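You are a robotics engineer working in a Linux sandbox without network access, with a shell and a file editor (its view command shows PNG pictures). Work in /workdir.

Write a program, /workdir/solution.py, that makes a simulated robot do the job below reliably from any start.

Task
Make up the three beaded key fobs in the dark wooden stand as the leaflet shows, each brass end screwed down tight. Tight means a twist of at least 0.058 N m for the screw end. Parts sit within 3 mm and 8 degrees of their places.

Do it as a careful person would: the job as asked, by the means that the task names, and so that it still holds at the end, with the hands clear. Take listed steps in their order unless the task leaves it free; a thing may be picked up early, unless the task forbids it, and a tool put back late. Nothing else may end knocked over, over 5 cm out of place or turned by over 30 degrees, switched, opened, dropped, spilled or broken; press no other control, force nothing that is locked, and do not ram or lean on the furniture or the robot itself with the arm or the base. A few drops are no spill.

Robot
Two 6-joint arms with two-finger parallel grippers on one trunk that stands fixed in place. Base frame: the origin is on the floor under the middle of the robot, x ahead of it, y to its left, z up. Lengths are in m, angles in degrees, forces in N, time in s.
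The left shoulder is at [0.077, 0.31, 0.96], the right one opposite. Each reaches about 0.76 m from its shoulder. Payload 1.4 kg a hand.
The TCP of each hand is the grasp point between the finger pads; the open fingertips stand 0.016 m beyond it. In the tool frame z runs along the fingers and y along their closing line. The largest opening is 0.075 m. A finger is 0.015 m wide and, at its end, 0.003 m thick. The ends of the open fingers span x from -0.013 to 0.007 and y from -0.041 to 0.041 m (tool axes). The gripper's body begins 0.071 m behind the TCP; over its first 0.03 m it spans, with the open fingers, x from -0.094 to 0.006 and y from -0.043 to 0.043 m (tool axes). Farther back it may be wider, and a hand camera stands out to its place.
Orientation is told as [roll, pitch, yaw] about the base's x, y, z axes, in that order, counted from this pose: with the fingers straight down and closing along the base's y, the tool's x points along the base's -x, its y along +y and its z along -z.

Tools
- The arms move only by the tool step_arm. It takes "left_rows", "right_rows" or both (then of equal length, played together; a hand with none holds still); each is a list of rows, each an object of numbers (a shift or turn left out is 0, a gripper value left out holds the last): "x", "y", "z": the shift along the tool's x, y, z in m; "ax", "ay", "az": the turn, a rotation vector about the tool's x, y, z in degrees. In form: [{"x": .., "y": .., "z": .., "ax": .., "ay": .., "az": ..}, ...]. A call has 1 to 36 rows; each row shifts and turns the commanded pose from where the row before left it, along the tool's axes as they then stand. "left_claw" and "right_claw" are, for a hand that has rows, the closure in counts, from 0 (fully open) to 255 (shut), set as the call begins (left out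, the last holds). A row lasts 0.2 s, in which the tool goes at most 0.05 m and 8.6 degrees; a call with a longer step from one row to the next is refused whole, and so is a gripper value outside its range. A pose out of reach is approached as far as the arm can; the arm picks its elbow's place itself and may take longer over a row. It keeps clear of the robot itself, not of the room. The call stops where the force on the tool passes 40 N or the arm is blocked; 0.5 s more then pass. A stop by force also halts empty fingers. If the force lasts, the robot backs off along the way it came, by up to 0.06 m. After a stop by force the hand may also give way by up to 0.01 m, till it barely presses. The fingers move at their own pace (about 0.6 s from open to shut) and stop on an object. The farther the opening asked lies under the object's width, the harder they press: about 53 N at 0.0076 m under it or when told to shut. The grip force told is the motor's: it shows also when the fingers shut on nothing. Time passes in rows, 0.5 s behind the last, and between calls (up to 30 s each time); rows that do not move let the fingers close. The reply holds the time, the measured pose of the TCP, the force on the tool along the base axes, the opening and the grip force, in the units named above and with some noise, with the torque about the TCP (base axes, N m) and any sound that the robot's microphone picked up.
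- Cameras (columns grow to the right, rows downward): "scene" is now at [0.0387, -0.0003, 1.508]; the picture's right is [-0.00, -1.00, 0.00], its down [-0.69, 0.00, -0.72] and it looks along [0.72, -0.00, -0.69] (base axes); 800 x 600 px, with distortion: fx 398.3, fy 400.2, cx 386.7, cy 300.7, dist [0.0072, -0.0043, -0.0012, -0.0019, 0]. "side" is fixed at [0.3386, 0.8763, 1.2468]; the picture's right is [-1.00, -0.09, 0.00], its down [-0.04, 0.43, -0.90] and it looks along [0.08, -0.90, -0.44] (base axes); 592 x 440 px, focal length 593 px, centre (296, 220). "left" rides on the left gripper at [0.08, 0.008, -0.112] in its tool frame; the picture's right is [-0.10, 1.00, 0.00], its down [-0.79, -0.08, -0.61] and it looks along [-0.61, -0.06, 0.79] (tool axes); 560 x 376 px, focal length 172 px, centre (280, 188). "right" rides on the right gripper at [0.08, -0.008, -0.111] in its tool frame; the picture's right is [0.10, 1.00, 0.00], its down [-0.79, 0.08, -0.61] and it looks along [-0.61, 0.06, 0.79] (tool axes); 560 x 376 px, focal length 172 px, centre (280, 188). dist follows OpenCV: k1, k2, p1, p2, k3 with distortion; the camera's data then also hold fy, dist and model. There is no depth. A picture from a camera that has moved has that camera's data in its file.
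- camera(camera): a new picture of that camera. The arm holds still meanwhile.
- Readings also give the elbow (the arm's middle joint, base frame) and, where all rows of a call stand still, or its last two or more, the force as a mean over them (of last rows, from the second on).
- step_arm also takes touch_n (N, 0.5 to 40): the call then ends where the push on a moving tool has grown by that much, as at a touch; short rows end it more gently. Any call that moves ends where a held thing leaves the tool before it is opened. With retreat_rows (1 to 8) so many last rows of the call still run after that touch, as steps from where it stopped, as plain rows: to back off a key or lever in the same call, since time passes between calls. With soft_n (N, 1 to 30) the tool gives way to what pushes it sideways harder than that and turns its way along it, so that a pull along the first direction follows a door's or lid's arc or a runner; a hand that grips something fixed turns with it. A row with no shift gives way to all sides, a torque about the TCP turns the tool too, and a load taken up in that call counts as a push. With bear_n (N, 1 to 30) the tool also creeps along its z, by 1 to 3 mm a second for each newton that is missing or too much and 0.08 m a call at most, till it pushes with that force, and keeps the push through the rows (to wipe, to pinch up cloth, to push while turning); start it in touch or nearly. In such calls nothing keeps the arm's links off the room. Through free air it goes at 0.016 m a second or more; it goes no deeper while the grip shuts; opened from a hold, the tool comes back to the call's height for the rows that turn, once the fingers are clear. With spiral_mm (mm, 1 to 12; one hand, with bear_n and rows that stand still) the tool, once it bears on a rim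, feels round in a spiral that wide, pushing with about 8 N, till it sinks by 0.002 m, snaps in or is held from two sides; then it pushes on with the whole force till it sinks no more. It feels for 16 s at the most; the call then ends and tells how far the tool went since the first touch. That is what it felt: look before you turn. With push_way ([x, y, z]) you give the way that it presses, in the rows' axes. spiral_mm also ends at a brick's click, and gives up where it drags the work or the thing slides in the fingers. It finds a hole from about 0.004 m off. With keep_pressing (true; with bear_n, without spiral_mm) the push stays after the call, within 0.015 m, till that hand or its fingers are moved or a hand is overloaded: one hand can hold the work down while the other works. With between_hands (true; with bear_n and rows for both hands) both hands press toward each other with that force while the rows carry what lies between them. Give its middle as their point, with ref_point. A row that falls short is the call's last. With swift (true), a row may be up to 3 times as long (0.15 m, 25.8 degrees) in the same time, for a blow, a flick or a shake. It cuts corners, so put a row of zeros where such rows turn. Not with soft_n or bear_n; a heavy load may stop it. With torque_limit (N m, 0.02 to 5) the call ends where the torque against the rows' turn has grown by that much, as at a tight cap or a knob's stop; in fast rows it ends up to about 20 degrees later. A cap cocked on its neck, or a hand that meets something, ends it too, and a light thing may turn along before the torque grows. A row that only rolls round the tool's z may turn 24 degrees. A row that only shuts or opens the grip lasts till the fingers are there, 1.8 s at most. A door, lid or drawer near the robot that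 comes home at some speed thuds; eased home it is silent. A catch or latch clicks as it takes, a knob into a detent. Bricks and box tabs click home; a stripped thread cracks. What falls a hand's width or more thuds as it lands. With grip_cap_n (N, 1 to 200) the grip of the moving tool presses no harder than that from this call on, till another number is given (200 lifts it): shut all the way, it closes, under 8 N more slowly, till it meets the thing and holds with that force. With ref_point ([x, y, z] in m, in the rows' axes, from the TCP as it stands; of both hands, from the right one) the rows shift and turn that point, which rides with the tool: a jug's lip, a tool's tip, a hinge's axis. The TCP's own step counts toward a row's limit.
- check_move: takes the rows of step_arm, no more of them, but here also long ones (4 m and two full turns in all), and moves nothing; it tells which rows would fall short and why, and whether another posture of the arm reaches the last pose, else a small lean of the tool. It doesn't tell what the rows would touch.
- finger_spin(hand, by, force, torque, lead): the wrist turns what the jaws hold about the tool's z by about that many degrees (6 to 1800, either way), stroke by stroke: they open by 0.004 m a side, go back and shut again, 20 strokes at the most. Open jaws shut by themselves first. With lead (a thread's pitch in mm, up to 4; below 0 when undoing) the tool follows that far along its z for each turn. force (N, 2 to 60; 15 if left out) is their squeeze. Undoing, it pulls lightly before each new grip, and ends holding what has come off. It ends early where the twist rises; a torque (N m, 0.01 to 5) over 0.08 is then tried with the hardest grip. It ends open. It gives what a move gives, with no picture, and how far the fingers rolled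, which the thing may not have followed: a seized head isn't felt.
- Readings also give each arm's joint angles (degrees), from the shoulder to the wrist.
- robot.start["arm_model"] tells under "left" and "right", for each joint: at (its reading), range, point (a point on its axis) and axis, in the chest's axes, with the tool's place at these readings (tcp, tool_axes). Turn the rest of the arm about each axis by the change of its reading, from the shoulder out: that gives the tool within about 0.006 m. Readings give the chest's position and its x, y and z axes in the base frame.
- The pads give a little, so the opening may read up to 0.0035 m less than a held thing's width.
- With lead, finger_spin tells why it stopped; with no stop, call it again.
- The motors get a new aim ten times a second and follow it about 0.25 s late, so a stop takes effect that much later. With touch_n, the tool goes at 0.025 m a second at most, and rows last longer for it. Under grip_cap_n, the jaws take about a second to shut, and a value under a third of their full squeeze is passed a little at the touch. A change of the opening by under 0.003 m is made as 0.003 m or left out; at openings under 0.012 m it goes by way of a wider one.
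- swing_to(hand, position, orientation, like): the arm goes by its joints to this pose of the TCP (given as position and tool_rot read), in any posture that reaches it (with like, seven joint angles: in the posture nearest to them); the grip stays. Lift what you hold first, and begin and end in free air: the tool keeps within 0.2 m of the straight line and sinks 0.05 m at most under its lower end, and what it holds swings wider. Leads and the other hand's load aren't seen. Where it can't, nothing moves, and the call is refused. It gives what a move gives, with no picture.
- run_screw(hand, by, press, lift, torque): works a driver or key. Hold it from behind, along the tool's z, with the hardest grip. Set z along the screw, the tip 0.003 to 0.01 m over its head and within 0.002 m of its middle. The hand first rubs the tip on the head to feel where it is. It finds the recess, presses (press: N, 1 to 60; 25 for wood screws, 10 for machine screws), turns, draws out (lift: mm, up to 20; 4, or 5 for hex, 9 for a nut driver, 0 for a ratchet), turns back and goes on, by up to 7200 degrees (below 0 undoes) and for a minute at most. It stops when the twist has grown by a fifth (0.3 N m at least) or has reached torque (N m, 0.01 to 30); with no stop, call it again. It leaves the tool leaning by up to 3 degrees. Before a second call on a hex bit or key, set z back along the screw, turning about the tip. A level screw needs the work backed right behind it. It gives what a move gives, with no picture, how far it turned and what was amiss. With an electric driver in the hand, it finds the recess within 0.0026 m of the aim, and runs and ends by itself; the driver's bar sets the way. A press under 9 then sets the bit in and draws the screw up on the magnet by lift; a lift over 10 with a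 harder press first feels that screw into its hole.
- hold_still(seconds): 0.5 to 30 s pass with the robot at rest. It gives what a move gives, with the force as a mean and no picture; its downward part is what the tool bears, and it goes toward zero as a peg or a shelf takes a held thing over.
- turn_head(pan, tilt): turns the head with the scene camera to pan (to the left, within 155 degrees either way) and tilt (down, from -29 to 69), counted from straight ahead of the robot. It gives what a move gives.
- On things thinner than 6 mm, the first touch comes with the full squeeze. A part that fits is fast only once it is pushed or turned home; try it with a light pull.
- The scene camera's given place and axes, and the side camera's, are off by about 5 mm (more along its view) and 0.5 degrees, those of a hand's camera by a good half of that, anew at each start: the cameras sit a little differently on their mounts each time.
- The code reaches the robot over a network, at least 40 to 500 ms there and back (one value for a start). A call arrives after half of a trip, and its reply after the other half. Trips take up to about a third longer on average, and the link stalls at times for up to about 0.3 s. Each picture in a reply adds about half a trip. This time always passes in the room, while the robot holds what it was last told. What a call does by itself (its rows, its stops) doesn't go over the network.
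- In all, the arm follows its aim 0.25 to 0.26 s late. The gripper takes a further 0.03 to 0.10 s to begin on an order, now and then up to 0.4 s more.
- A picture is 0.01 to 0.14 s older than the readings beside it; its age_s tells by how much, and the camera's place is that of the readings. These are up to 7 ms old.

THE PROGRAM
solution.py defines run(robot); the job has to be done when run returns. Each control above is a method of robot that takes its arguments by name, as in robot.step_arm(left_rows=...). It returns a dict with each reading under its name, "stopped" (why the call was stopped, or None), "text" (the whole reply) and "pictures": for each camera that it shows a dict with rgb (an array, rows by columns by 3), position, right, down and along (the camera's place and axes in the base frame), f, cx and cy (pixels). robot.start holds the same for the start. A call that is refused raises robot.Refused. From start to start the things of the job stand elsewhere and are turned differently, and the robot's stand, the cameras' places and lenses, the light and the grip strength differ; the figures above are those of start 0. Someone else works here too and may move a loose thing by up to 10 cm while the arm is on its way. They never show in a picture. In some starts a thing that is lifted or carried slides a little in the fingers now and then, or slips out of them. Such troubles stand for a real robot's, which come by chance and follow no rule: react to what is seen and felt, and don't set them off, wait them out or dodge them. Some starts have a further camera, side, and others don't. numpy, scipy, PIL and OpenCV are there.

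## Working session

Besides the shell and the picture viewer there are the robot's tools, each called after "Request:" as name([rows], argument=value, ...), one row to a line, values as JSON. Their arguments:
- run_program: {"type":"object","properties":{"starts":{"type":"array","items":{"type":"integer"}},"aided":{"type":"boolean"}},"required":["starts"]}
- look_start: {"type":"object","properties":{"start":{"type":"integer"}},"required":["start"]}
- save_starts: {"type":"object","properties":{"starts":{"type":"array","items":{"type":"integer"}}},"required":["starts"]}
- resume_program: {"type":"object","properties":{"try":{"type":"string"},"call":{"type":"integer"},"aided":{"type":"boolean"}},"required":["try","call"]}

Start 0 reads:
time_s: 0.0
left_position: [0.2654, 0.4552, 0.9907]
left_tool_rot: [0.9, -0.1, 0.1]
left_force: [0.1, -0.3, 0.0]
left_torque: [0.0, 0.0, 0.01]
left_finger_gap: 0.075
left_finger_force: 0.0
left_joint angles: [-31.6, 4.3, 0.0, 97.7, 77.5, 90.7, -31.5]
left_elbow: [0.094, 0.321, 1.223]
right_position: [0.2567, -0.0946, 1.0188]
right_tool_rot: [0.4, -0.3, 0.0]
right_force: [-0.7, 0.3, -1.0]
right_torque: [0.01, 0.0, -0.01]
right_finger_gap: 0.075
right_finger_force: 0.0
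right_joint angles: [40.4, 9.8, 0.0, 85.0, 84.7, 89.9, 40.4]
right_elbow: [0.1088, -0.2579, 1.2201]
chest position: [-0.0001, -0.0001, 0.9599]
chest axes: [[1.0, 0.0, 0.0], [0.0, 1.0, 0.0], [0.0, 0.0, 1.0]]
head pan, tilt: [-0.2, 44.0]
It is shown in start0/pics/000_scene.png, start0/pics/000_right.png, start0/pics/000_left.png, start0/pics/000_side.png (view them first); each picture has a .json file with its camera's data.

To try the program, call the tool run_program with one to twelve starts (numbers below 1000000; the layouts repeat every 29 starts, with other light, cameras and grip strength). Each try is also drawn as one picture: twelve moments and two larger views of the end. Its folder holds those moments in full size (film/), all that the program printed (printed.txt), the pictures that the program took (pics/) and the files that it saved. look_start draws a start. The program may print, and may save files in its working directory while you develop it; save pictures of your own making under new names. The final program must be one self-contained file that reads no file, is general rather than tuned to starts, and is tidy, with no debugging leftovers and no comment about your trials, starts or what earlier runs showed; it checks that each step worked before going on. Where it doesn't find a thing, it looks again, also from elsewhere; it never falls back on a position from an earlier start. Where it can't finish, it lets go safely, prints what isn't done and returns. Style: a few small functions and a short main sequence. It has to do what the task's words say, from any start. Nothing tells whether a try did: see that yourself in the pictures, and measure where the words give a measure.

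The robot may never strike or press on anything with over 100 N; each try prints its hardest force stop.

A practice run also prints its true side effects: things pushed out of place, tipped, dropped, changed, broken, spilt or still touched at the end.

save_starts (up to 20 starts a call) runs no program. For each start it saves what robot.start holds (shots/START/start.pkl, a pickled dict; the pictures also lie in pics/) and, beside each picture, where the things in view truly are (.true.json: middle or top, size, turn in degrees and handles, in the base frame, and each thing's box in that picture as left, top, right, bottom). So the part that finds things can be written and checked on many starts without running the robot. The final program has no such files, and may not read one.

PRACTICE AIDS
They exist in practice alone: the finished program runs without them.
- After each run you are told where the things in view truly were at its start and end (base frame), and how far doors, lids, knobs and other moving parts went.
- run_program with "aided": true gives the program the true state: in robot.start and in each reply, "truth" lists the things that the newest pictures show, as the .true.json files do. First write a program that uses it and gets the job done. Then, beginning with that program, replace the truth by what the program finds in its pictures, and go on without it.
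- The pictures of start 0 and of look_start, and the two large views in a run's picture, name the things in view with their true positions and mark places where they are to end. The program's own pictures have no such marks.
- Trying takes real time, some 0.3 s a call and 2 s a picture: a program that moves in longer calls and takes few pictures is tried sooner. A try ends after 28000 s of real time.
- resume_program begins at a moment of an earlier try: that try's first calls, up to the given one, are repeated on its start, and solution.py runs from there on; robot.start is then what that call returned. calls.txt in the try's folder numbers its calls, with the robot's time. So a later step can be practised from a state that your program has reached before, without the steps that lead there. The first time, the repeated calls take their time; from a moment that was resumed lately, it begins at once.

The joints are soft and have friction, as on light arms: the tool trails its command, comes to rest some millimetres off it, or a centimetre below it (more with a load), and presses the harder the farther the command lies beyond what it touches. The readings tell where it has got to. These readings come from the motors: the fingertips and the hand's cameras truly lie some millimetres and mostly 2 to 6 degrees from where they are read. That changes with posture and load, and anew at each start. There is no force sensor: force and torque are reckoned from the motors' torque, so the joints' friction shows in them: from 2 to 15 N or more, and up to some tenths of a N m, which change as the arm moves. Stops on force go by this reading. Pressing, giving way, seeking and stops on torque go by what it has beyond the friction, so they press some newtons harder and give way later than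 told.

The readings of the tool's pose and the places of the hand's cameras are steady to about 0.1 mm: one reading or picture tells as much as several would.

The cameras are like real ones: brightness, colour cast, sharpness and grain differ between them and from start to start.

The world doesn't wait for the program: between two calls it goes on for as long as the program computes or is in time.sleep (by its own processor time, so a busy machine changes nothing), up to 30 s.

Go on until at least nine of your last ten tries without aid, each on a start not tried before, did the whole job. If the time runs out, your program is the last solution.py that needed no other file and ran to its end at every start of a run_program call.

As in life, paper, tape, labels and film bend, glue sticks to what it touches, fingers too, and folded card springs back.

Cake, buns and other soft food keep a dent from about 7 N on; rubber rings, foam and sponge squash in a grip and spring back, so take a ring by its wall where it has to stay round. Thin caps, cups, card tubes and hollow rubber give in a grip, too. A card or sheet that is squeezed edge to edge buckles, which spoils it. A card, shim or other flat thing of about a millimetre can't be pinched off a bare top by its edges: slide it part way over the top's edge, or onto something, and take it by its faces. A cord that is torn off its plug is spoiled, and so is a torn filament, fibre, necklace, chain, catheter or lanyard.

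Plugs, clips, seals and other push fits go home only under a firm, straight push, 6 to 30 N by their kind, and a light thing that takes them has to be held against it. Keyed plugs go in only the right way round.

```bash
cd /workdir; ls -laR . | head -50; for f in start0/pics/*.json; do echo $f; cat $f; echo; done; nproc; free -g; python3 -V
```

```text
.:
total 16
drwxr-xr-x  4 agent agent 4096 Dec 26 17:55 .
drwxr-xr-x 22 root  root  4096 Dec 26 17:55 ..
drwxr-xr-x  2 agent agent 4096 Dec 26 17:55 pics
drwxr-xr-x  3 agent agent 4096 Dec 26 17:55 start0

./pics:
total 8
drwxr-xr-x 2 agent agent 4096 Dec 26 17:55 .
drwxr-xr-x 4 agent agent 4096 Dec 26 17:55 ..

./start0:
total 12
drwxr-xr-x 3 agent agent 4096 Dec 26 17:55 .
drwxr-xr-x 4 agent agent 4096 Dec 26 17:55 ..
drwxr-xr-x 2 agent agent 4096 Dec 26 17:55 pics

./start0/pics:
total 1556
drwxr-xr-x 2 agent agent   4096 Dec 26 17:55 .
drwxr-xr-x 3 agent agent   4096 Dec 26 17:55 ..
-rw-r--r-- 1 agent agent    198 Jan  1  1970 000_left.json
-rw-r--r-- 1 agent agent 301644 Jan  1  1970 000_left.png
-rw-r--r-- 1 agent agent    198 Jan  1  1970 000_right.json
-rw-r--r-- 1 agent agent 269984 Jan  1  1970 000_right.png
-rw-r--r-- 1 agent agent    276 Jan  1  1970 000_scene.json
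-rw-r--r-- 1 agent agent 617409 Jan  1  1970 000_scene.png
-rw-r--r-- 1 agent agent    199 Jan  1  1970 000_side.json
-rw-r--r-- 1 agent agent 375522 Jan  1  1970 000_side.png
start0/pics/000_left.json
{"position": [0.1851, 0.4606, 1.1029], "right": [0.0963, 0.9953, 0.0152], "down": [0.7868, -0.0855, 0.6113], "along": [0.6096, -0.047, -0.7913], "f": 172.5, "cx": 280.0, "cy": 188.0, "age_s": 0.044}
start0/pics/000_right.json
{"position": [0.1758, -0.1038, 1.1301], "right": [-0.0978, 0.9952, 0.0071], "down": [0.7836, 0.0726, 0.617], "along": [0.6136, 0.0659, -0.7868], "f": 172.5, "cx": 280.0, "cy": 188.0, "age_s": 0.044}
start0/pics/000_scene.json
{"position": [0.0387, -0.0003, 1.508], "right": [-0.0034, -1.0, 0.0], "down": [-0.6946, 0.0023, -0.7194], "along": [0.7194, -0.0024, -0.6946], "f": 398.3, "cx": 386.7, "cy": 300.7, "fy": 400.2, "dist": [0.0072, -0.0043, -0.0012, -0.0019, 0], "model": "radial", "age_s": 0.043}
start0/pics/000_side.json
{"position": [0.3386, 0.8763, 1.2468], "right": [-0.9957, -0.0927, 0.0], "down": [-0.0403, 0.4334, -0.9003], "along": [0.0834, -0.8964, -0.4353], "f": 592.8, "cx": 296.0, "cy": 220.0, "age_s": 0.103}
2
               total        used        free      shared  buff/cache   available
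Mem:               3           0           3           0           0           3
Swap:              0           0           0
Python 3.13.15
```

View /workdir/start0/pics/000_scene.png

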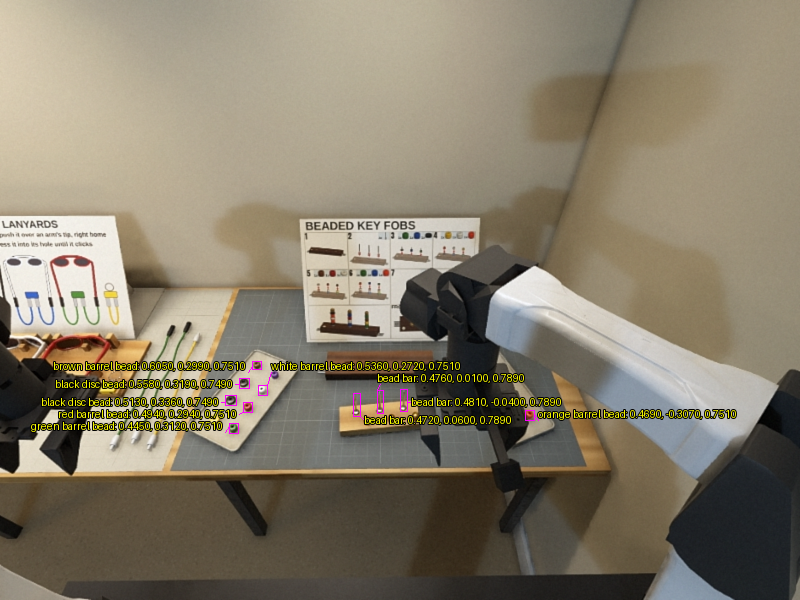

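View /workdir/start0/pics/000_right.png

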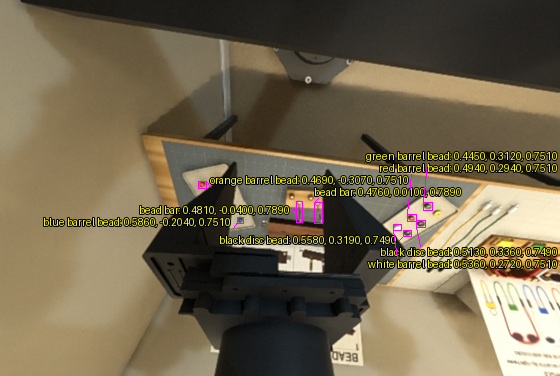

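View /workdir/start0/pics/000_left.png

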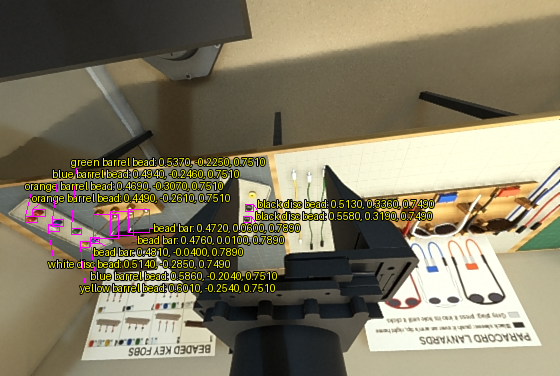

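View /workdir/start0/pics/000_side.png

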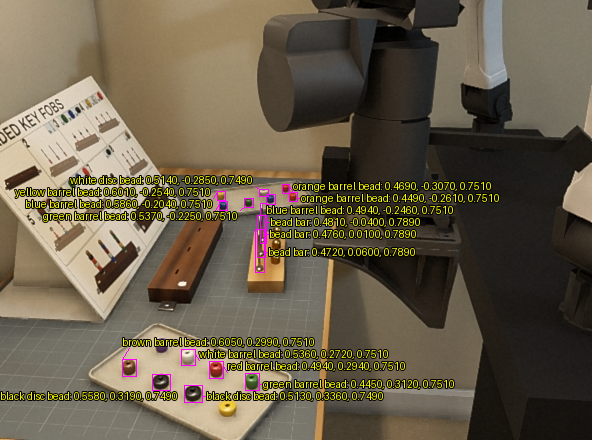

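Request:
save_starts(starts=[0,1,2,3,4,5,6,7,8,9,10,11,12,13,14,15,16,17,18,19])

```text
shots/0: start.pkl, pics/000_scene.true.json, pics/000_right.true.json, pics/000_left.true.json, pics/000_side.true.json
shots/1: start.pkl, pics/000_scene.true.json, pics/000_right.true.json, pics/000_left.true.json, pics/000_side.true.json
shots/2: start.pkl, pics/000_scene.true.json, pics/000_right.true.json, pics/000_left.true.json, pics/000_side.true.json
shots/3: start.pkl, pics/000_scene.true.json, pics/000_right.true.json, pics/000_left.true.json, pics/000_side.true.json
shots/4: start.pkl, pics/000_scene.true.json, pics/000_right.true.json, pics/000_left.true.json, pics/000_side.true.json
shots/5: start.pkl, pics/000_scene.true.json, pics/000_right.true.json, pics/000_left.true.json, pics/000_side.true.json
shots/6: start.pkl, pics/000_scene.true.json, pics/000_right.true.json, pics/000_left.true.json, pics/000_side.true.json
shots/7: start.pkl, pics/000_scene.true.json, pics/000_right.true.json, pics/000_left.true.json, pics/000_side.true.json
shots/8: start.pkl, pics/000_scene.true.json, pics/000_right.true.json, pics/000_left.true.json, pics/000_side.true.json
shots/9: start.pkl, pics/000_scene.true.json, pics/000_right.true.json, pics/000_left.true.json, pics/000_side.true.json
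shots/10: start.pkl, pics/000_scene.true.json, pics/000_right.true.json, pics/000_left.true.json, pics/000_side.true.json
shots/11: start.pkl, pics/000_scene.true.json, pics/000_right.true.json, pics/000_left.true.json, pics/000_side.true.json
shots/12: start.pkl, pics/000_scene.true.json, pics/000_right.true.json, pics/000_left.true.json, pics/000_side.true.json
shots/13: start.pkl, pics/000_scene.true.json, pics/000_right.true.json, pics/000_left.true.json, pics/000_side.true.json
shots/14: start.pkl, pics/000_scene.true.json, pics/000_right.true.json, pics/000_left.true.json, pics/000_side.true.json
shots/15: start.pkl, pics/000_scene.true.json, pics/000_right.true.json, pics/000_left.true.json, pics/000_side.true.json
shots/16: start.pkl, pics/000_scene.true.json, pics/000_right.true.json, pics/000_left.true.json, pics/000_side.true.json
shots/17: start.pkl, pics/000_scene.true.json, pics/000_right.true.json, pics/000_left.true.json, pics/000_side.true.json
shots/18: start.pkl, pics/000_scene.true.json, pics/000_right.true.json, pics/000_left.true.json, pics/000_side.true.json
shots/19: start.pkl, pics/000_scene.true.json, pics/000_right.true.json, pics/000_left.true.json, pics/000_side.true.json
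```

Request:
look_start(start=1)

```text
time_s: 0.0
left_position: [0.3063, 0.3832, 0.9605]
left_tool_rot: [0.7, 0.2, 0.0]
left_force: [0.6, 0.2, -0.6]
left_torque: [0.05, -0.01, -0.02]
left_finger_gap: 0.0751
left_finger_force: 0.2
left_joint angles: [-15.6, 6.7, 0.0, 102.0, 71.3, 90.8, -15.6]
left_elbow: [0.1091, 0.3139, 1.222]
right_position: [0.2796, -0.2784, 0.963]
right_tool_rot: [0.2, 0.0, -0.1]
right_force: [0.6, -0.1, 0.5]
right_torque: [0.01, -0.02, 0.02]
right_finger_gap: 0.0751
right_finger_force: 0.1
right_joint angles: [4.5, -1.5, 0.0, 110.0, 71.6, 89.8, 4.7]
right_elbow: [0.073, -0.2989, 1.224]
chest position: [-0.0001, 0.0, 0.96]
chest axes: [[1.0, 0.0, 0.0], [0.0, 1.0, 0.0], [0.0, 0.0, 1.0]]
head pan, tilt: [-16.0, 43.2]
pictures: runs/002_start1/pics/000_scene.png, runs/002_start1/pics/000_right.png, runs/002_start1/pics/000_left.png, runs/002_start1/pics/000_side.png
```

```bash
cd /workdir; ls shots/0 shots/0/pics; python3 -c "
import json
for c in ['scene','side','left','right']:
    print(c); 
    d=json.load(open(f'shots/0/pics/000_{c}.true.json'))
    for t in (d if isinstance(d,list) else [d]): print(t)
"; python3 -c "
import pickle
s=pickle.load(open('shots/0/start.pkl','rb'))
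for k,v in s.items():
    if k=='pictures':
        for c,p in v.items(): print(c,{a:(b if a!='rgb' else b.shape) for a,b in p.items()})
    else: print(k,v)
"; pip list 2>/dev/null
```

```text
shots/0:
pics
start.pkl

shots/0/pics:
000_left.json
000_left.png
000_left.true.json
000_right.json
000_right.png
000_right.true.json
000_scene.json
000_scene.png
000_scene.true.json
000_side.json
000_side.png
000_side.true.json
scene
{'time_s': 0.0, 'things': [{'name': 'bead bar', 'centre': [0.472, 0.06, 0.789], 'size': [0.014, 0.013, 0.09], 'yaw': -85.0, 'tilt': 0, 'foot_top_z': [0.744, 0.834], 'box': [353, 393, 360, 416]}, {'name': 'bead bar', 'centre': [0.476, 0.01, 0.789], 'size': [0.014, 0.013, 0.09], 'yaw': -85.0, 'tilt': 0, 'foot_top_z': [0.744, 0.834], 'box': [377, 390, 383, 413]}, {'name': 'bead bar', 'centre': [0.481, -0.04, 0.789], 'size': [0.014, 0.013, 0.09], 'yaw': -85.0, 'tilt': 0, 'foot_top_z': [0.744, 0.834], 'box': [400, 389, 407, 411]}, {'name': 'black disc bead', 'centre': [0.558, 0.319, 0.749], 'size': [0.021, 0.021, 0.01], 'yaw': 65.0, 'tilt': 0, 'foot_top_z': [0.744, 0.754], 'box': [239, 378, 249, 388]}, {'name': 'orange barrel bead', 'centre': [0.449, -0.261, 0.751], 'size': [0.017, 0.017, 0.015], 'yaw': 111.0, 'tilt': 0, 'foot_top_z': [0.744, 0.759]}, {'name': 'white disc bead', 'centre': [0.514, -0.285, 0.749], 'size': [0.021, 0.021, 0.01], 'yaw': 111.0, 'tilt': 0, 'foot_top_z': [0.744, 0.754]}, {'name': 'orange barrel bead', 'centre': [0.469, -0.307, 0.751], 'size': [0.017, 0.017, 0.015], 'yaw': 111.0, 'tilt': 0, 'foot_top_z': [0.744, 0.759], 'box': [525, 410, 534, 420]}, {'name': 'black disc bead', 'centre': [0.513, 0.336, 0.749], 'size': [0.021, 0.021, 0.01], 'yaw': 65.0, 'tilt': 0, 'foot_top_z': [0.744, 0.754], 'box': [225, 395, 236, 405]}, {'name':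 'blue barrel bead', 'centre': [0.494, -0.246, 0.751], 'size': [0.017, 0.017, 0.015], 'yaw': 111.0, 'tilt': 0, 'foot_top_z': [0.744, 0.759]}, {'name': 'white barrel bead', 'centre': [0.536, 0.272, 0.751], 'size': [0.017, 0.017, 0.015], 'yaw': 65.0, 'tilt': 0, 'foot_top_z': [0.744, 0.759], 'box': [258, 385, 267, 395]}, {'name': 'red barrel bead', 'centre': [0.494, 0.294, 0.751], 'size': [0.017, 0.017, 0.015], 'yaw': 65.0, 'tilt': 0, 'foot_top_z': [0.744, 0.759], 'box': [243, 402, 252, 412]}, {'name': 'blue barrel bead', 'centre': [0.586, -0.204, 0.751], 'size': [0.017, 0.017, 0.015], 'yaw': 111.0, 'tilt': 0, 'foot_top_z': [0.744, 0.759]}, {'name': 'green barrel bead', 'centre': [0.445, 0.312, 0.751], 'size': [0.017, 0.017, 0.015], 'yaw': 65.0, 'tilt': 0, 'foot_top_z': [0.744, 0.759], 'box': [229, 423, 238, 433]}, {'name': 'yellow barrel bead', 'centre': [0.601, -0.254, 0.751], 'size': [0.017, 0.017, 0.015], 'yaw': 111.0, 'tilt': 0, 'foot_top_z': [0.744, 0.759]}, {'name': 'brown barrel bead', 'centre': [0.605, 0.299, 0.751], 'size': [0.017, 0.017, 0.015], 'yaw': 65.0, 'tilt': 0, 'foot_top_z': [0.744, 0.759], 'box': [252, 361, 261, 369]}, {'name': 'green barrel bead', 'centre': [0.537, -0.225, 0.751], 'size': [0.017, 0.017, 0.015], 'yaw': 111.0, 'tilt': 0, 'foot_top_z': [0.744, 0.759]}]}
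side
{'time_s': 0.0, 'things': [{'name': 'bead bar', 'centre': [0.472, 0.06, 0.789], 'size': [0.014, 0.013, 0.09], 'yaw': -85.0, 'tilt': 0, 'foot_top_z': [0.744, 0.834], 'box': [255, 229, 264, 272]}, {'name': 'bead bar', 'centre': [0.476, 0.01, 0.789], 'size': [0.014, 0.013, 0.09], 'yaw': -85.0, 'tilt': 0, 'foot_top_z': [0.744, 0.834], 'box': [257, 215, 265, 257]}, {'name': 'bead bar', 'centre': [0.481, -0.04, 0.789], 'size': [0.014, 0.013, 0.09], 'yaw': -85.0, 'tilt': 0, 'foot_top_z': [0.744, 0.834], 'box': [260, 203, 266, 243]}, {'name': 'black disc bead', 'centre': [0.558, 0.319, 0.749], 'size': [0.021, 0.021, 0.01], 'yaw': 65.0, 'tilt': 0, 'foot_top_z': [0.744, 0.754], 'box': [152, 374, 170, 390]}, {'name': 'orange barrel bead', 'centre': [0.449, -0.261, 0.751], 'size': [0.017, 0.017, 0.015], 'yaw': 111.0, 'tilt': 0, 'foot_top_z': [0.744, 0.759], 'box': [289, 192, 297, 201]}, {'name': 'white disc bead', 'centre': [0.514, -0.285, 0.749], 'size': [0.021, 0.021, 0.01], 'yaw': 111.0, 'tilt': 0, 'foot_top_z': [0.744, 0.754], 'box': [259, 189, 268, 196]}, {'name': 'orange barrel bead', 'centre': [0.469, -0.307, 0.751], 'size': [0.017, 0.017, 0.015], 'yaw': 111.0, 'tilt': 0, 'foot_top_z': [0.744, 0.759], 'box': [282, 184, 289, 193]}, {'name': 'black disc bead', 'centre': [0.513, 0.336, 0.749], 'size': [0.021, 0.021, 0.01], 'yaw': 65.0, 'tilt': 0, 'foot_top_z': [0.744, 0.754], 'box': [184, 385, 202, 402]}, {'name': 'blue barrel bead', 'centre': [0.494, -0.246, 0.751], 'size': [0.017, 0.017, 0.015], 'yaw': 111.0, 'tilt': 0, 'foot_top_z': [0.744, 0.759], 'box': [266, 194, 275, 204]}, {'name': 'white barrel bead', 'centre': [0.536, 0.272, 0.751], 'size': [0.017, 0.017, 0.015], 'yaw': 65.0, 'tilt': 0, 'foot_top_z': [0.744, 0.759], 'box': [181, 349, 195, 365]}, {'name': 'red barrel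 bead', 'centre': [0.494, 0.294, 0.751], 'size': [0.017, 0.017, 0.015], 'yaw': 65.0, 'tilt': 0, 'foot_top_z': [0.744, 0.759], 'box': [209, 361, 223, 378]}, {'name': 'blue barrel bead', 'centre': [0.586, -0.204, 0.751], 'size': [0.017, 0.017, 0.015], 'yaw': 111.0, 'tilt': 0, 'foot_top_z': [0.744, 0.759], 'box': [219, 201, 227, 210]}, {'name': 'green barrel bead', 'centre': [0.445, 0.312, 0.751], 'size': [0.017, 0.017, 0.015], 'yaw': 65.0, 'tilt': 0, 'foot_top_z': [0.744, 0.759], 'box': [245, 373, 259, 390]}, {'name': 'yellow barrel bead', 'centre': [0.601, -0.254, 0.751], 'size': [0.017, 0.017, 0.015], 'yaw': 111.0, 'tilt': 0, 'foot_top_z': [0.744, 0.759], 'box': [217, 191, 225, 200]}, {'name': 'brown barrel bead', 'centre': [0.605, 0.299, 0.751], 'size': [0.017, 0.017, 0.015], 'yaw': 65.0, 'tilt': 0, 'foot_top_z': [0.744, 0.759], 'box': [122, 359, 136, 376]}, {'name': 'green barrel bead', 'centre': [0.537, -0.225, 0.751], 'size': [0.017, 0.017, 0.015], 'yaw': 111.0, 'tilt': 0, 'foot_top_z': [0.744, 0.759], 'box': [244, 198, 253, 207]}]}
left
{'time_s': 0.0, 'things': [{'name': 'bead bar', 'centre': [0.472, 0.06, 0.789], 'size': [0.014, 0.013, 0.09], 'yaw': -85.0, 'tilt': 0, 'foot_top_z': [0.744, 0.834], 'box': [128, 209, 149, 232]}, {'name': 'bead bar', 'centre': [0.476, 0.01, 0.789], 'size': [0.014, 0.013, 0.09], 'yaw': -85.0, 'tilt': 0, 'foot_top_z': [0.744, 0.834], 'box': [110, 211, 133, 235]}, {'name': 'bead bar', 'centre': [0.481, -0.04, 0.789], 'size': [0.014, 0.013, 0.09], 'yaw': -85.0, 'tilt': 0, 'foot_top_z': [0.744, 0.834], 'box': [93, 214, 118, 238]}, {'name': 'black disc bead', 'centre': [0.558, 0.319, 0.749], 'size': [0.021, 0.021, 0.01], 'yaw': 65.0, 'tilt': 0, 'foot_top_z': [0.744, 0.754], 'box': [243, 216, 251, 222]}, {'name': 'orange barrel bead', 'centre':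 [0.449, -0.261, 0.751], 'size': [0.017, 0.017, 0.015], 'yaw': 111.0, 'tilt': 0, 'foot_top_z': [0.744, 0.759], 'box': [32, 209, 45, 216]}, {'name': 'white disc bead', 'centre': [0.514, -0.285, 0.749], 'size': [0.021, 0.021, 0.01], 'yaw': 111.0, 'tilt': 0, 'foot_top_z': [0.744, 0.754], 'box': [48, 224, 59, 231]}, {'name': 'orange barrel bead', 'centre': [0.469, -0.307, 0.751], 'size': [0.017, 0.017, 0.015], 'yaw': 111.0, 'tilt': 0, 'foot_top_z': [0.744, 0.759], 'box': [25, 216, 37, 222]}, {'name': 'black disc bead', 'centre': [0.513, 0.336, 0.749], 'size': [0.021, 0.021, 0.01], 'yaw': 65.0, 'tilt': 0, 'foot_top_z': [0.744, 0.754], 'box': [245, 204, 253, 211]}, {'name': 'blue barrel bead', 'centre': [0.494, -0.246, 0.751], 'size': [0.017, 0.017, 0.015], 'yaw': 111.0, 'tilt': 0, 'foot_top_z': [0.744, 0.759], 'box': [52, 219, 63, 226]}, {'name': 'white barrel bead', 'centre': [0.536, 0.272, 0.751], 'size': [0.017, 0.017, 0.015], 'yaw': 65.0, 'tilt': 0, 'foot_top_z': [0.744, 0.759]}, {'name': 'red barrel bead', 'centre': [0.494, 0.294, 0.751], 'size': [0.017, 0.017, 0.015], 'yaw': 65.0, 'tilt': 0, 'foot_top_z': [0.744, 0.759]}, {'name': 'blue barrel bead', 'centre': [0.586, -0.204, 0.751], 'size': [0.017, 0.017, 0.015], 'yaw': 111.0, 'tilt': 0, 'foot_top_z': [0.744, 0.759], 'box': [90, 237, 99, 243]}, {'name': 'green barrel bead', 'centre': [0.445, 0.312, 0.751], 'size': [0.017, 0.017, 0.015], 'yaw': 65.0, 'tilt': 0, 'foot_top_z': [0.744, 0.759]}, {'name': 'yellow barrel bead', 'centre': [0.601, -0.254, 0.751], 'size': [0.017, 0.017, 0.015], 'yaw': 111.0, 'tilt': 0, 'foot_top_z': [0.744, 0.759], 'box': [80, 241, 89, 247]}, {'name': 'brown barrel bead', 'centre': [0.605, 0.299, 0.751], 'size': [0.017, 0.017, 0.015], 'yaw': 65.0, 'tilt': 0, 'foot_top_z': [0.744, 0.759]}, {'name':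 'green barrel bead', 'centre': [0.537, -0.225, 0.751], 'size': [0.017, 0.017, 0.015], 'yaw': 111.0, 'tilt': 0, 'foot_top_z': [0.744, 0.759], 'box': [71, 228, 81, 234]}]}
right
{'time_s': 0.0, 'things': [{'name': 'bead bar', 'centre': [0.472, 0.06, 0.789], 'size': [0.014, 0.013, 0.09], 'yaw': -85.0, 'tilt': 0, 'foot_top_z': [0.744, 0.834]}, {'name': 'bead bar', 'centre': [0.476, 0.01, 0.789], 'size': [0.014, 0.013, 0.09], 'yaw': -85.0, 'tilt': 0, 'foot_top_z': [0.744, 0.834], 'box': [314, 202, 322, 223]}, {'name': 'bead bar', 'centre': [0.481, -0.04, 0.789], 'size': [0.014, 0.013, 0.09], 'yaw': -85.0, 'tilt': 0, 'foot_top_z': [0.744, 0.834], 'box': [296, 201, 302, 222]}, {'name': 'black disc bead', 'centre': [0.558, 0.319, 0.749], 'size': [0.021, 0.021, 0.01], 'yaw': 65.0, 'tilt': 0, 'foot_top_z': [0.744, 0.754], 'box': [403, 230, 411, 236]}, {'name': 'orange barrel bead', 'centre': [0.449, -0.261, 0.751], 'size': [0.017, 0.017, 0.015], 'yaw': 111.0, 'tilt': 0, 'foot_top_z': [0.744, 0.759]}, {'name': 'white disc bead', 'centre': [0.514, -0.285, 0.749], 'size': [0.021, 0.021, 0.01], 'yaw': 111.0, 'tilt': 0, 'foot_top_z': [0.744, 0.754]}, {'name': 'orange barrel bead', 'centre': [0.469, -0.307, 0.751], 'size': [0.017, 0.017, 0.015], 'yaw': 111.0, 'tilt': 0, 'foot_top_z': [0.744, 0.759], 'box': [198, 181, 206, 188]}, {'name': 'black disc bead', 'centre': [0.513, 0.336, 0.749], 'size': [0.021, 0.021, 0.01], 'yaw': 65.0, 'tilt': 0, 'foot_top_z': [0.744, 0.754], 'box': [416, 220, 425, 227]}, {'name': 'blue barrel bead', 'centre': [0.494, -0.246, 0.751], 'size': [0.017, 0.017, 0.015], 'yaw': 111.0, 'tilt': 0, 'foot_top_z': [0.744, 0.759]}, {'name': 'white barrel bead', 'centre': [0.536, 0.272, 0.751], 'size': [0.017, 0.017, 0.015], 'yaw': 65.0, 'tilt': 0, 'foot_top_z': [0.744,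 0.759], 'box': [393, 224, 401, 230]}, {'name': 'red barrel bead', 'centre': [0.494, 0.294, 0.751], 'size': [0.017, 0.017, 0.015], 'yaw': 65.0, 'tilt': 0, 'foot_top_z': [0.744, 0.759], 'box': [407, 214, 416, 221]}, {'name': 'blue barrel bead', 'centre': [0.586, -0.204, 0.751], 'size': [0.017, 0.017, 0.015], 'yaw': 111.0, 'tilt': 0, 'foot_top_z': [0.744, 0.759], 'box': [237, 217, 243, 223]}, {'name': 'green barrel bead', 'centre': [0.445, 0.312, 0.751], 'size': [0.017, 0.017, 0.015], 'yaw': 65.0, 'tilt': 0, 'foot_top_z': [0.744, 0.759], 'box': [423, 202, 432, 210]}, {'name': 'yellow barrel bead', 'centre': [0.601, -0.254, 0.751], 'size': [0.017, 0.017, 0.015], 'yaw': 111.0, 'tilt': 0, 'foot_top_z': [0.744, 0.759]}, {'name': 'brown barrel bead', 'centre': [0.605, 0.299, 0.751], 'size': [0.017, 0.017, 0.015], 'yaw': 65.0, 'tilt': 0, 'foot_top_z': [0.744, 0.759]}, {'name': 'green barrel bead', 'centre': [0.537, -0.225, 0.751], 'size': [0.017, 0.017, 0.015], 'yaw': 111.0, 'tilt': 0, 'foot_top_z': [0.744, 0.759]}]}
stopped None
text time_s: 0.0
left_position: [0.2654, 0.4552, 0.9907]
left_tool_rot: [0.9, -0.1, 0.1]
left_force: [0.1, -0.3, 0.0]
left_torque: [0.0, 0.0, 0.01]
left_finger_gap: 0.075
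left_finger_force: 0.0
left_joint angles: [-31.6, 4.3, 0.0, 97.7, 77.5, 90.7, -31.5]
left_elbow: [0.094, 0.321, 1.223]
right_position: [0.2567, -0.0946, 1.0188]
right_tool_rot: [0.4, -0.3, 0.0]
right_force: [-0.7, 0.3, -1.0]
right_torque: [0.01, 0.0, -0.01]
right_finger_gap: 0.075
right_finger_force: 0.0
right_joint angles: [40.4, 9.8, 0.0, 85.0, 84.7, 89.9, 40.4]
right_elbow: [0.1088, -0.2579, 1.2201]
chest position: [-0.0001, -0.0001, 0.9599]
chest axes: [[1.0, 0.0, 0.0], [0.0, 1.0, 0.0], [0.0, 0.0, 1.0]]
head pan, tilt: [-0.2, 44.0]
time_s 0.0
left_position [0.2654, 0.4552, 0.9907]
left_tool_rot [0.9, -0.1, 0.1]
left_force [0.1, -0.3, 0.0]
left_torque [0.0, 0.0, 0.01]
left_finger_gap 0.075
left_finger_force 0.0
left_joint angles [-31.6, 4.3, 0.0, 97.7, 77.5, 90.7, -31.5]
left_elbow [0.094, 0.321, 1.223]
right_position [0.2567, -0.0946, 1.0188]
right_tool_rot [0.4, -0.3, 0.0]
right_force [-0.7, 0.3, -1.0]
right_torque [0.01, 0.0, -0.01]
right_finger_gap 0.075
right_finger_force 0.0
right_joint angles [40.4, 9.8, 0.0, 85.0, 84.7, 89.9, 40.4]
right_elbow [0.1088, -0.2579, 1.2201]
chest position [-0.0001, -0.0001, 0.9599]
chest axes [[1.0, 0.0, 0.0], [0.0, 1.0, 0.0], [0.0, 0.0, 1.0]]
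head pan, tilt [-0.2, 44.0]
scene {'position': array([ 3.870e-02, -3.000e-04,  1.508e+00]), 'right': array([-0.0034, -1.    ,  0.    ]), 'down': array([-0.6946,  0.0023, -0.7194]), 'along': array([ 0.7194, -0.0024, -0.6946]), 'f': 398.3, 'cx': 386.7, 'cy': 300.7, 'fy': 400.2, 'dist': array([ 0.0072, -0.0043, -0.0012, -0.0019,  0.    ]), 'model': 'radial', 'age_s': 0.043, 'rgb': (600, 800, 3)}
right {'position': array([ 0.1758, -0.1038,  1.1301]), 'right': array([-0.0978,  0.9952,  0.0071]), 'down': array([0.7836, 0.0726, 0.617 ]), 'along': array([ 0.6136,  0.0659, -0.7868]), 'f': 172.5, 'cx': 280.0, 'cy': 188.0, 'age_s': 0.044, 'rgb': (376, 560, 3)}
left {'position': array([0.1851, 0.4606, 1.1029]), 'right': array([0.0963, 0.9953, 0.0152]), 'down': array([ 0.7868, -0.0855,  0.6113]), 'along': array([ 0.6096, -0.047 , -0.7913]), 'f': 172.5, 'cx': 280.0, 'cy': 188.0, 'age_s': 0.044, 'rgb': (376, 560, 3)}
side {'position': array([0.3386, 0.8763, 1.2468]), 'right': array([-0.9957, -0.0927,  0.    ]), 'down': array([-0.0403,  0.4334, -0.9003]), 'along': array([ 0.0834, -0.8964, -0.4353]), 'f': 592.8, 'cx': 296.0, 'cy': 220.0, 'age_s': 0.103, 'rgb': (440, 592, 3)}
arm_model {'left': {'at': [-31.55, 4.26, 0.0, 97.73, 77.53, 90.71, -31.47], 'range': [[-148.0, 173.0], [-88.0, 118.0], [0.0, 0.0], [2.0, 175.0], [-88.0, 88.0], [2.0, 178.0], [-118.0, 118.0]], 'point': [[0.06, 0.3, -0.0409], [0.0771, 0.3104, 0.0], [0.0771, 0.3104, 0.0], [0.0937, 0.3207, 0.2633], [0.3086, 0.4526, 0.2711], [0.3428, 0.4736, 0.1975], [0.3092, 0.4535, 0.1618]], 'axis': [[0.0, 0.0, -1.0], [-0.5232, 0.8522, 0.0], [0.0, 0.0, 0.0], [-0.5232, 0.8522, 0.0], [-0.5232, 0.8522, 0.0], [0.8522, 0.5232, 0.0086], [-0.0009, -0.0151, 0.9999]], 'slides': [False, False, False, False, False, False, False], 'tcp': [0.2653, 0.4554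, 0.0308], 'tool_axes': [[-1.0, -0.0014, -0.0009], [-0.0015, 0.9999, 0.0151], [0.0009, 0.0151, -0.9999]]}, 'right': {'at': [40.43, 9.81, 0.0, 84.98, 84.67, 89.89, 40.39], 'range': [[-148.0, 173.0], [-88.0, 118.0], [0.0, 0.0], [2.0, 175.0], [-88.0, 88.0], [2.0, 178.0], [-118.0, 118.0]], 'point': [[0.06, -0.3, -0.0409], [0.0752, -0.287, 0.0], [0.0752, -0.287, 0.0], [0.1095, -0.2578, 0.2601], [0.2991, -0.0963, 0.2995], [0.3297, -0.0702, 0.2258], [0.2999, -0.0956, 0.1902]], 'axis': [[0.0, 0.0, 1.0], [-0.6485, 0.7612, 0.0], [0.0, 0.0, 0.0], [-0.6485, 0.7612, 0.0], [-0.6485, 0.7612, 0.0], [-0.7612, -0.6484, -0.0093], [0.0058, 0.0075, -1.0]], 'slides': [False, False, False, False, False, False, False], 'tcp': [0.2566, -0.0946, 0.0589], 'tool_axes': [[-1.0, -0.0005, -0.0058], [-0.0006, 1.0, 0.0075], [0.0058, 0.0075, -1.0]]}}
```

View /workdir/shots/1/pics/000_scene.png

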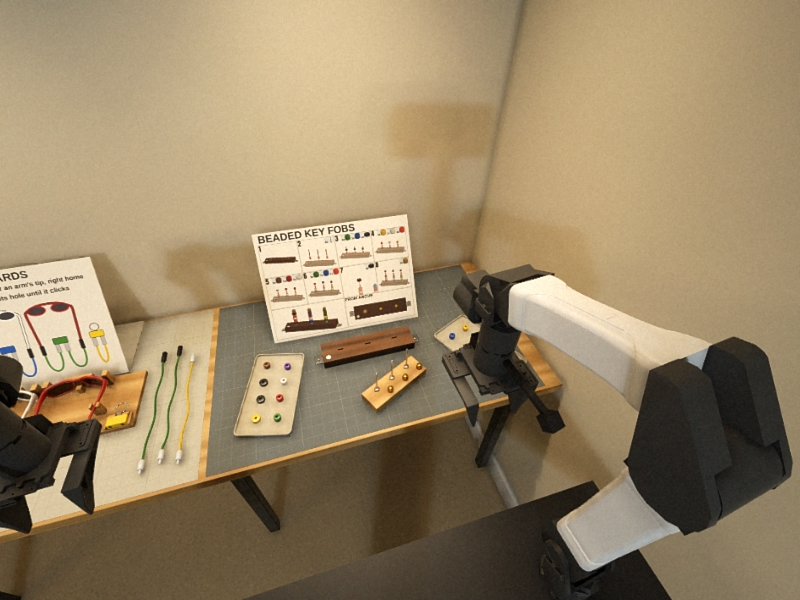

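View /workdir/runs/002_start1/pics/000_scene.png

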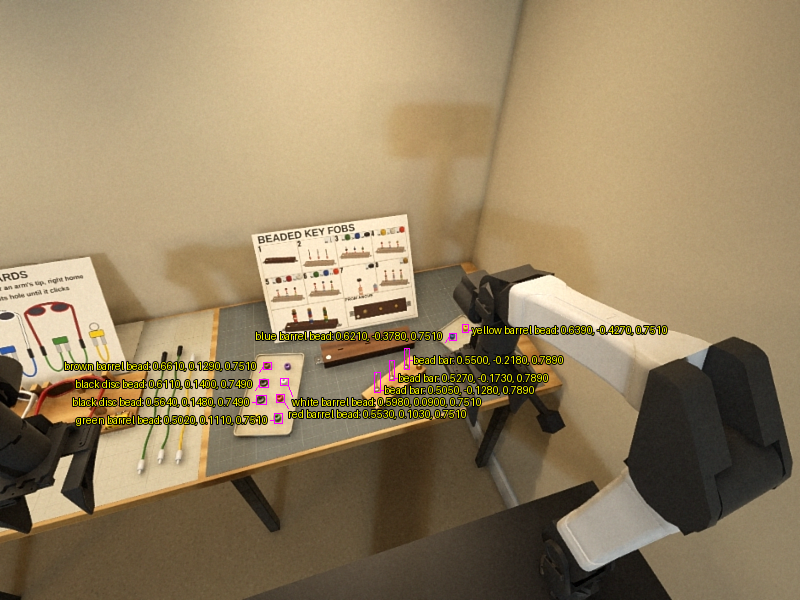

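```bash
cd /workdir; mkdir -p v; python3 -c "
from PIL import Image
import os
im=Image.open('shots/1/pics/000_scene.png').crop((230,200,480,450)).resize((1250,1250),Image.LANCZOS); im.save('v/a.png')
W=Image.new('RGB',(2000,1200))
for i in range(20):
    im=Image.open(f'shots/{i}/pics/000_scene.png').resize((400,300),Image.LANCZOS)
    W.paste(im,((i%5)*400,(i//5)*300))
W.save('v/b.png')
"; python3 - <<E
import json,glob,collections
for i in range(20):
    names={}
    for f in glob.glob(f'/workdir/shots/{i}/pics/*.true.json'):
        for t in json.load(open(f))['things']:
            names[(t['name'],tuple(t['centre']))]=t
    print(i,len(glob.glob(f'/workdir/shots/{i}/pics/*.png')),sorted(collections.Counter(n for n,c in names).items()))
E
python3 -c "import cv2,scipy,numpy,PIL;print(cv2.__version__,scipy.__version__,numpy.__version__,PIL.__version__)"; python3 -c "import torch" ; python3 -c "import sklearn"; python3 -c "import matplotlib"; which gcc g++ cc
```

```text
0 4 [('bead bar', 3), ('black disc bead', 2), ('blue barrel bead', 2), ('brown barrel bead', 1), ('green barrel bead', 2), ('orange barrel bead', 2), ('red barrel bead', 1), ('white barrel bead', 1), ('white disc bead', 1), ('yellow barrel bead', 1)]
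1 4 [('bead bar', 3), ('black disc bead', 2), ('blue barrel bead', 2), ('brown barrel bead', 1), ('green barrel bead', 2), ('orange barrel bead', 2), ('red barrel bead', 1), ('white barrel bead', 1), ('white disc bead', 1), ('yellow barrel bead', 1)]
2 4 [('bead bar', 3), ('black disc bead', 2), ('blue barrel bead', 2), ('brown barrel bead', 1), ('green barrel bead', 2), ('orange barrel bead', 2), ('red barrel bead', 1), ('white barrel bead', 1), ('white disc bead', 1), ('yellow barrel bead', 1)]
3 4 [('bead bar', 3), ('black disc bead', 2), ('blue barrel bead', 2), ('brown barrel bead', 1), ('green barrel bead', 2), ('orange barrel bead', 2), ('red barrel bead', 1), ('white barrel bead', 1), ('white disc bead', 1), ('yellow barrel bead', 1)]
4 4 [('bead bar', 3), ('black disc bead', 2), ('blue barrel bead', 2), ('brown barrel bead', 1), ('green barrel bead', 2), ('orange barrel bead', 2), ('red barrel bead', 1), ('white barrel bead', 1), ('white disc bead', 1), ('yellow barrel bead', 1)]
5 4 [('bead bar', 3), ('black disc bead', 2), ('blue barrel bead', 2), ('brown barrel bead', 1), ('green barrel bead', 2), ('orange barrel bead', 2), ('red barrel bead', 1), ('white barrel bead', 1), ('white disc bead', 1), ('yellow barrel bead', 1)]
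6 4 [('bead bar', 3), ('black disc bead', 2), ('blue barrel bead', 2), ('brown barrel bead', 1), ('green barrel bead', 2), ('orange barrel bead', 2), ('red barrel bead', 1), ('white barrel bead', 1), ('white disc bead', 1), ('yellow barrel bead', 1)]
7 4 [('bead bar', 3), ('black disc bead', 2), ('blue barrel bead', 2), ('brown barrel bead', 1), ('green barrel bead', 2), ('orange barrel bead', 2), ('red barrel bead', 1), ('white barrel bead', 1), ('white disc bead', 1), ('yellow barrel bead', 1)]
8 4 [('bead bar', 3), ('black disc bead', 2), ('blue barrel bead', 2), ('brown barrel bead', 1), ('green barrel bead', 2), ('orange barrel bead', 2), ('red barrel bead', 1), ('white barrel bead', 1), ('white disc bead', 1), ('yellow barrel bead', 1)]
9 4 [('bead bar', 3), ('black disc bead', 2), ('blue barrel bead', 2), ('brown barrel bead', 1), ('green barrel bead', 2), ('orange barrel bead', 2), ('red barrel bead', 1), ('white barrel bead', 1), ('white disc bead', 1), ('yellow barrel bead', 1)]
10 4 [('bead bar', 3), ('black disc bead', 2), ('blue barrel bead', 2), ('brown barrel bead', 1), ('green barrel bead', 2), ('orange barrel bead', 2), ('red barrel bead', 1), ('white barrel bead', 1), ('white disc bead', 1), ('yellow barrel bead', 1)]
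11 4 [('bead bar', 3), ('black disc bead', 2), ('blue barrel bead', 2), ('brown barrel bead', 1), ('green barrel bead', 2), ('orange barrel bead', 2), ('red barrel bead', 1), ('white barrel bead', 1), ('white disc bead', 1), ('yellow barrel bead', 1)]
12 4 [('bead bar', 3), ('black disc bead', 2), ('blue barrel bead', 2), ('brown barrel bead', 1), ('green barrel bead', 2), ('orange barrel bead', 2), ('red barrel bead', 1), ('white barrel bead', 1), ('white disc bead', 1), ('yellow barrel bead', 1)]
13 4 [('bead bar', 3), ('black disc bead', 2), ('blue barrel bead', 2), ('brown barrel bead', 1), ('green barrel bead', 2), ('orange barrel bead', 2), ('red barrel bead', 1), ('white barrel bead', 1), ('white disc bead', 1), ('yellow barrel bead', 1)]
14 4 [('bead bar', 3), ('black disc bead', 2), ('blue barrel bead', 2), ('brown barrel bead', 1), ('green barrel bead', 2), ('orange barrel bead', 2), ('red barrel bead', 1), ('white barrel bead', 1), ('white disc bead', 1), ('yellow barrel bead', 1)]
15 4 [('bead bar', 3), ('black disc bead', 2), ('blue barrel bead', 2), ('brown barrel bead', 1), ('green barrel bead', 2), ('orange barrel bead', 2), ('red barrel bead', 1), ('white barrel bead', 1), ('white disc bead', 1), ('yellow barrel bead', 1)]
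16 4 [('bead bar', 3), ('black disc bead', 2), ('blue barrel bead', 2), ('brown barrel bead', 1), ('green barrel bead', 2), ('orange barrel bead', 2), ('red barrel bead', 1), ('white barrel bead', 1), ('white disc bead', 1), ('yellow barrel bead', 1)]
17 4 [('bead bar', 3), ('black disc bead', 2), ('blue barrel bead', 2), ('brown barrel bead', 1), ('green barrel bead', 2), ('orange barrel bead', 2), ('red barrel bead', 1), ('white barrel bead', 1), ('white disc bead', 1), ('yellow barrel bead', 1)]
18 4 [('bead bar', 3), ('black disc bead', 2), ('blue barrel bead', 2), ('brown barrel bead', 1), ('green barrel bead', 2), ('orange barrel bead', 2), ('red barrel bead', 1), ('white barrel bead', 1), ('white disc bead', 1), ('yellow barrel bead', 1)]
19 4 [('bead bar', 3), ('black disc bead', 2), ('blue barrel bead', 2), ('brown barrel bead', 1), ('green barrel bead', 2), ('orange barrel bead', 2), ('red barrel bead', 1), ('white barrel bead', 1), ('white disc bead', 1), ('yellow barrel bead', 1)]
4.12.0 1.16.1 2.3.5 12.3.0Traceback (most recent call last):
  File "<string>", line 1, in <module>
    import torch
ModuleNotFoundError: No module named 'torch'
Traceback (most recent call last):
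  File "<string>", line 1, in <module>
    import sklearn
ModuleNotFoundError: No module named 'sklearn'
Traceback (most recent call last):
  File "<string>", line 1, in <module>
    import matplotlib
ModuleNotFoundError: No module named 'matplotlib'
which: no gcc in (/usr/local/sbin:/usr/local/bin:/usr/sbin:/usr/bin:/sbin:/bin)
which: no g++ in (/usr/local/sbin:/usr/local/bin:/usr/sbin:/usr/bin:/sbin:/bin)
which: no cc in (/usr/local/sbin:/usr/local/bin:/usr/sbin:/usr/bin:/sbin:/bin)
```

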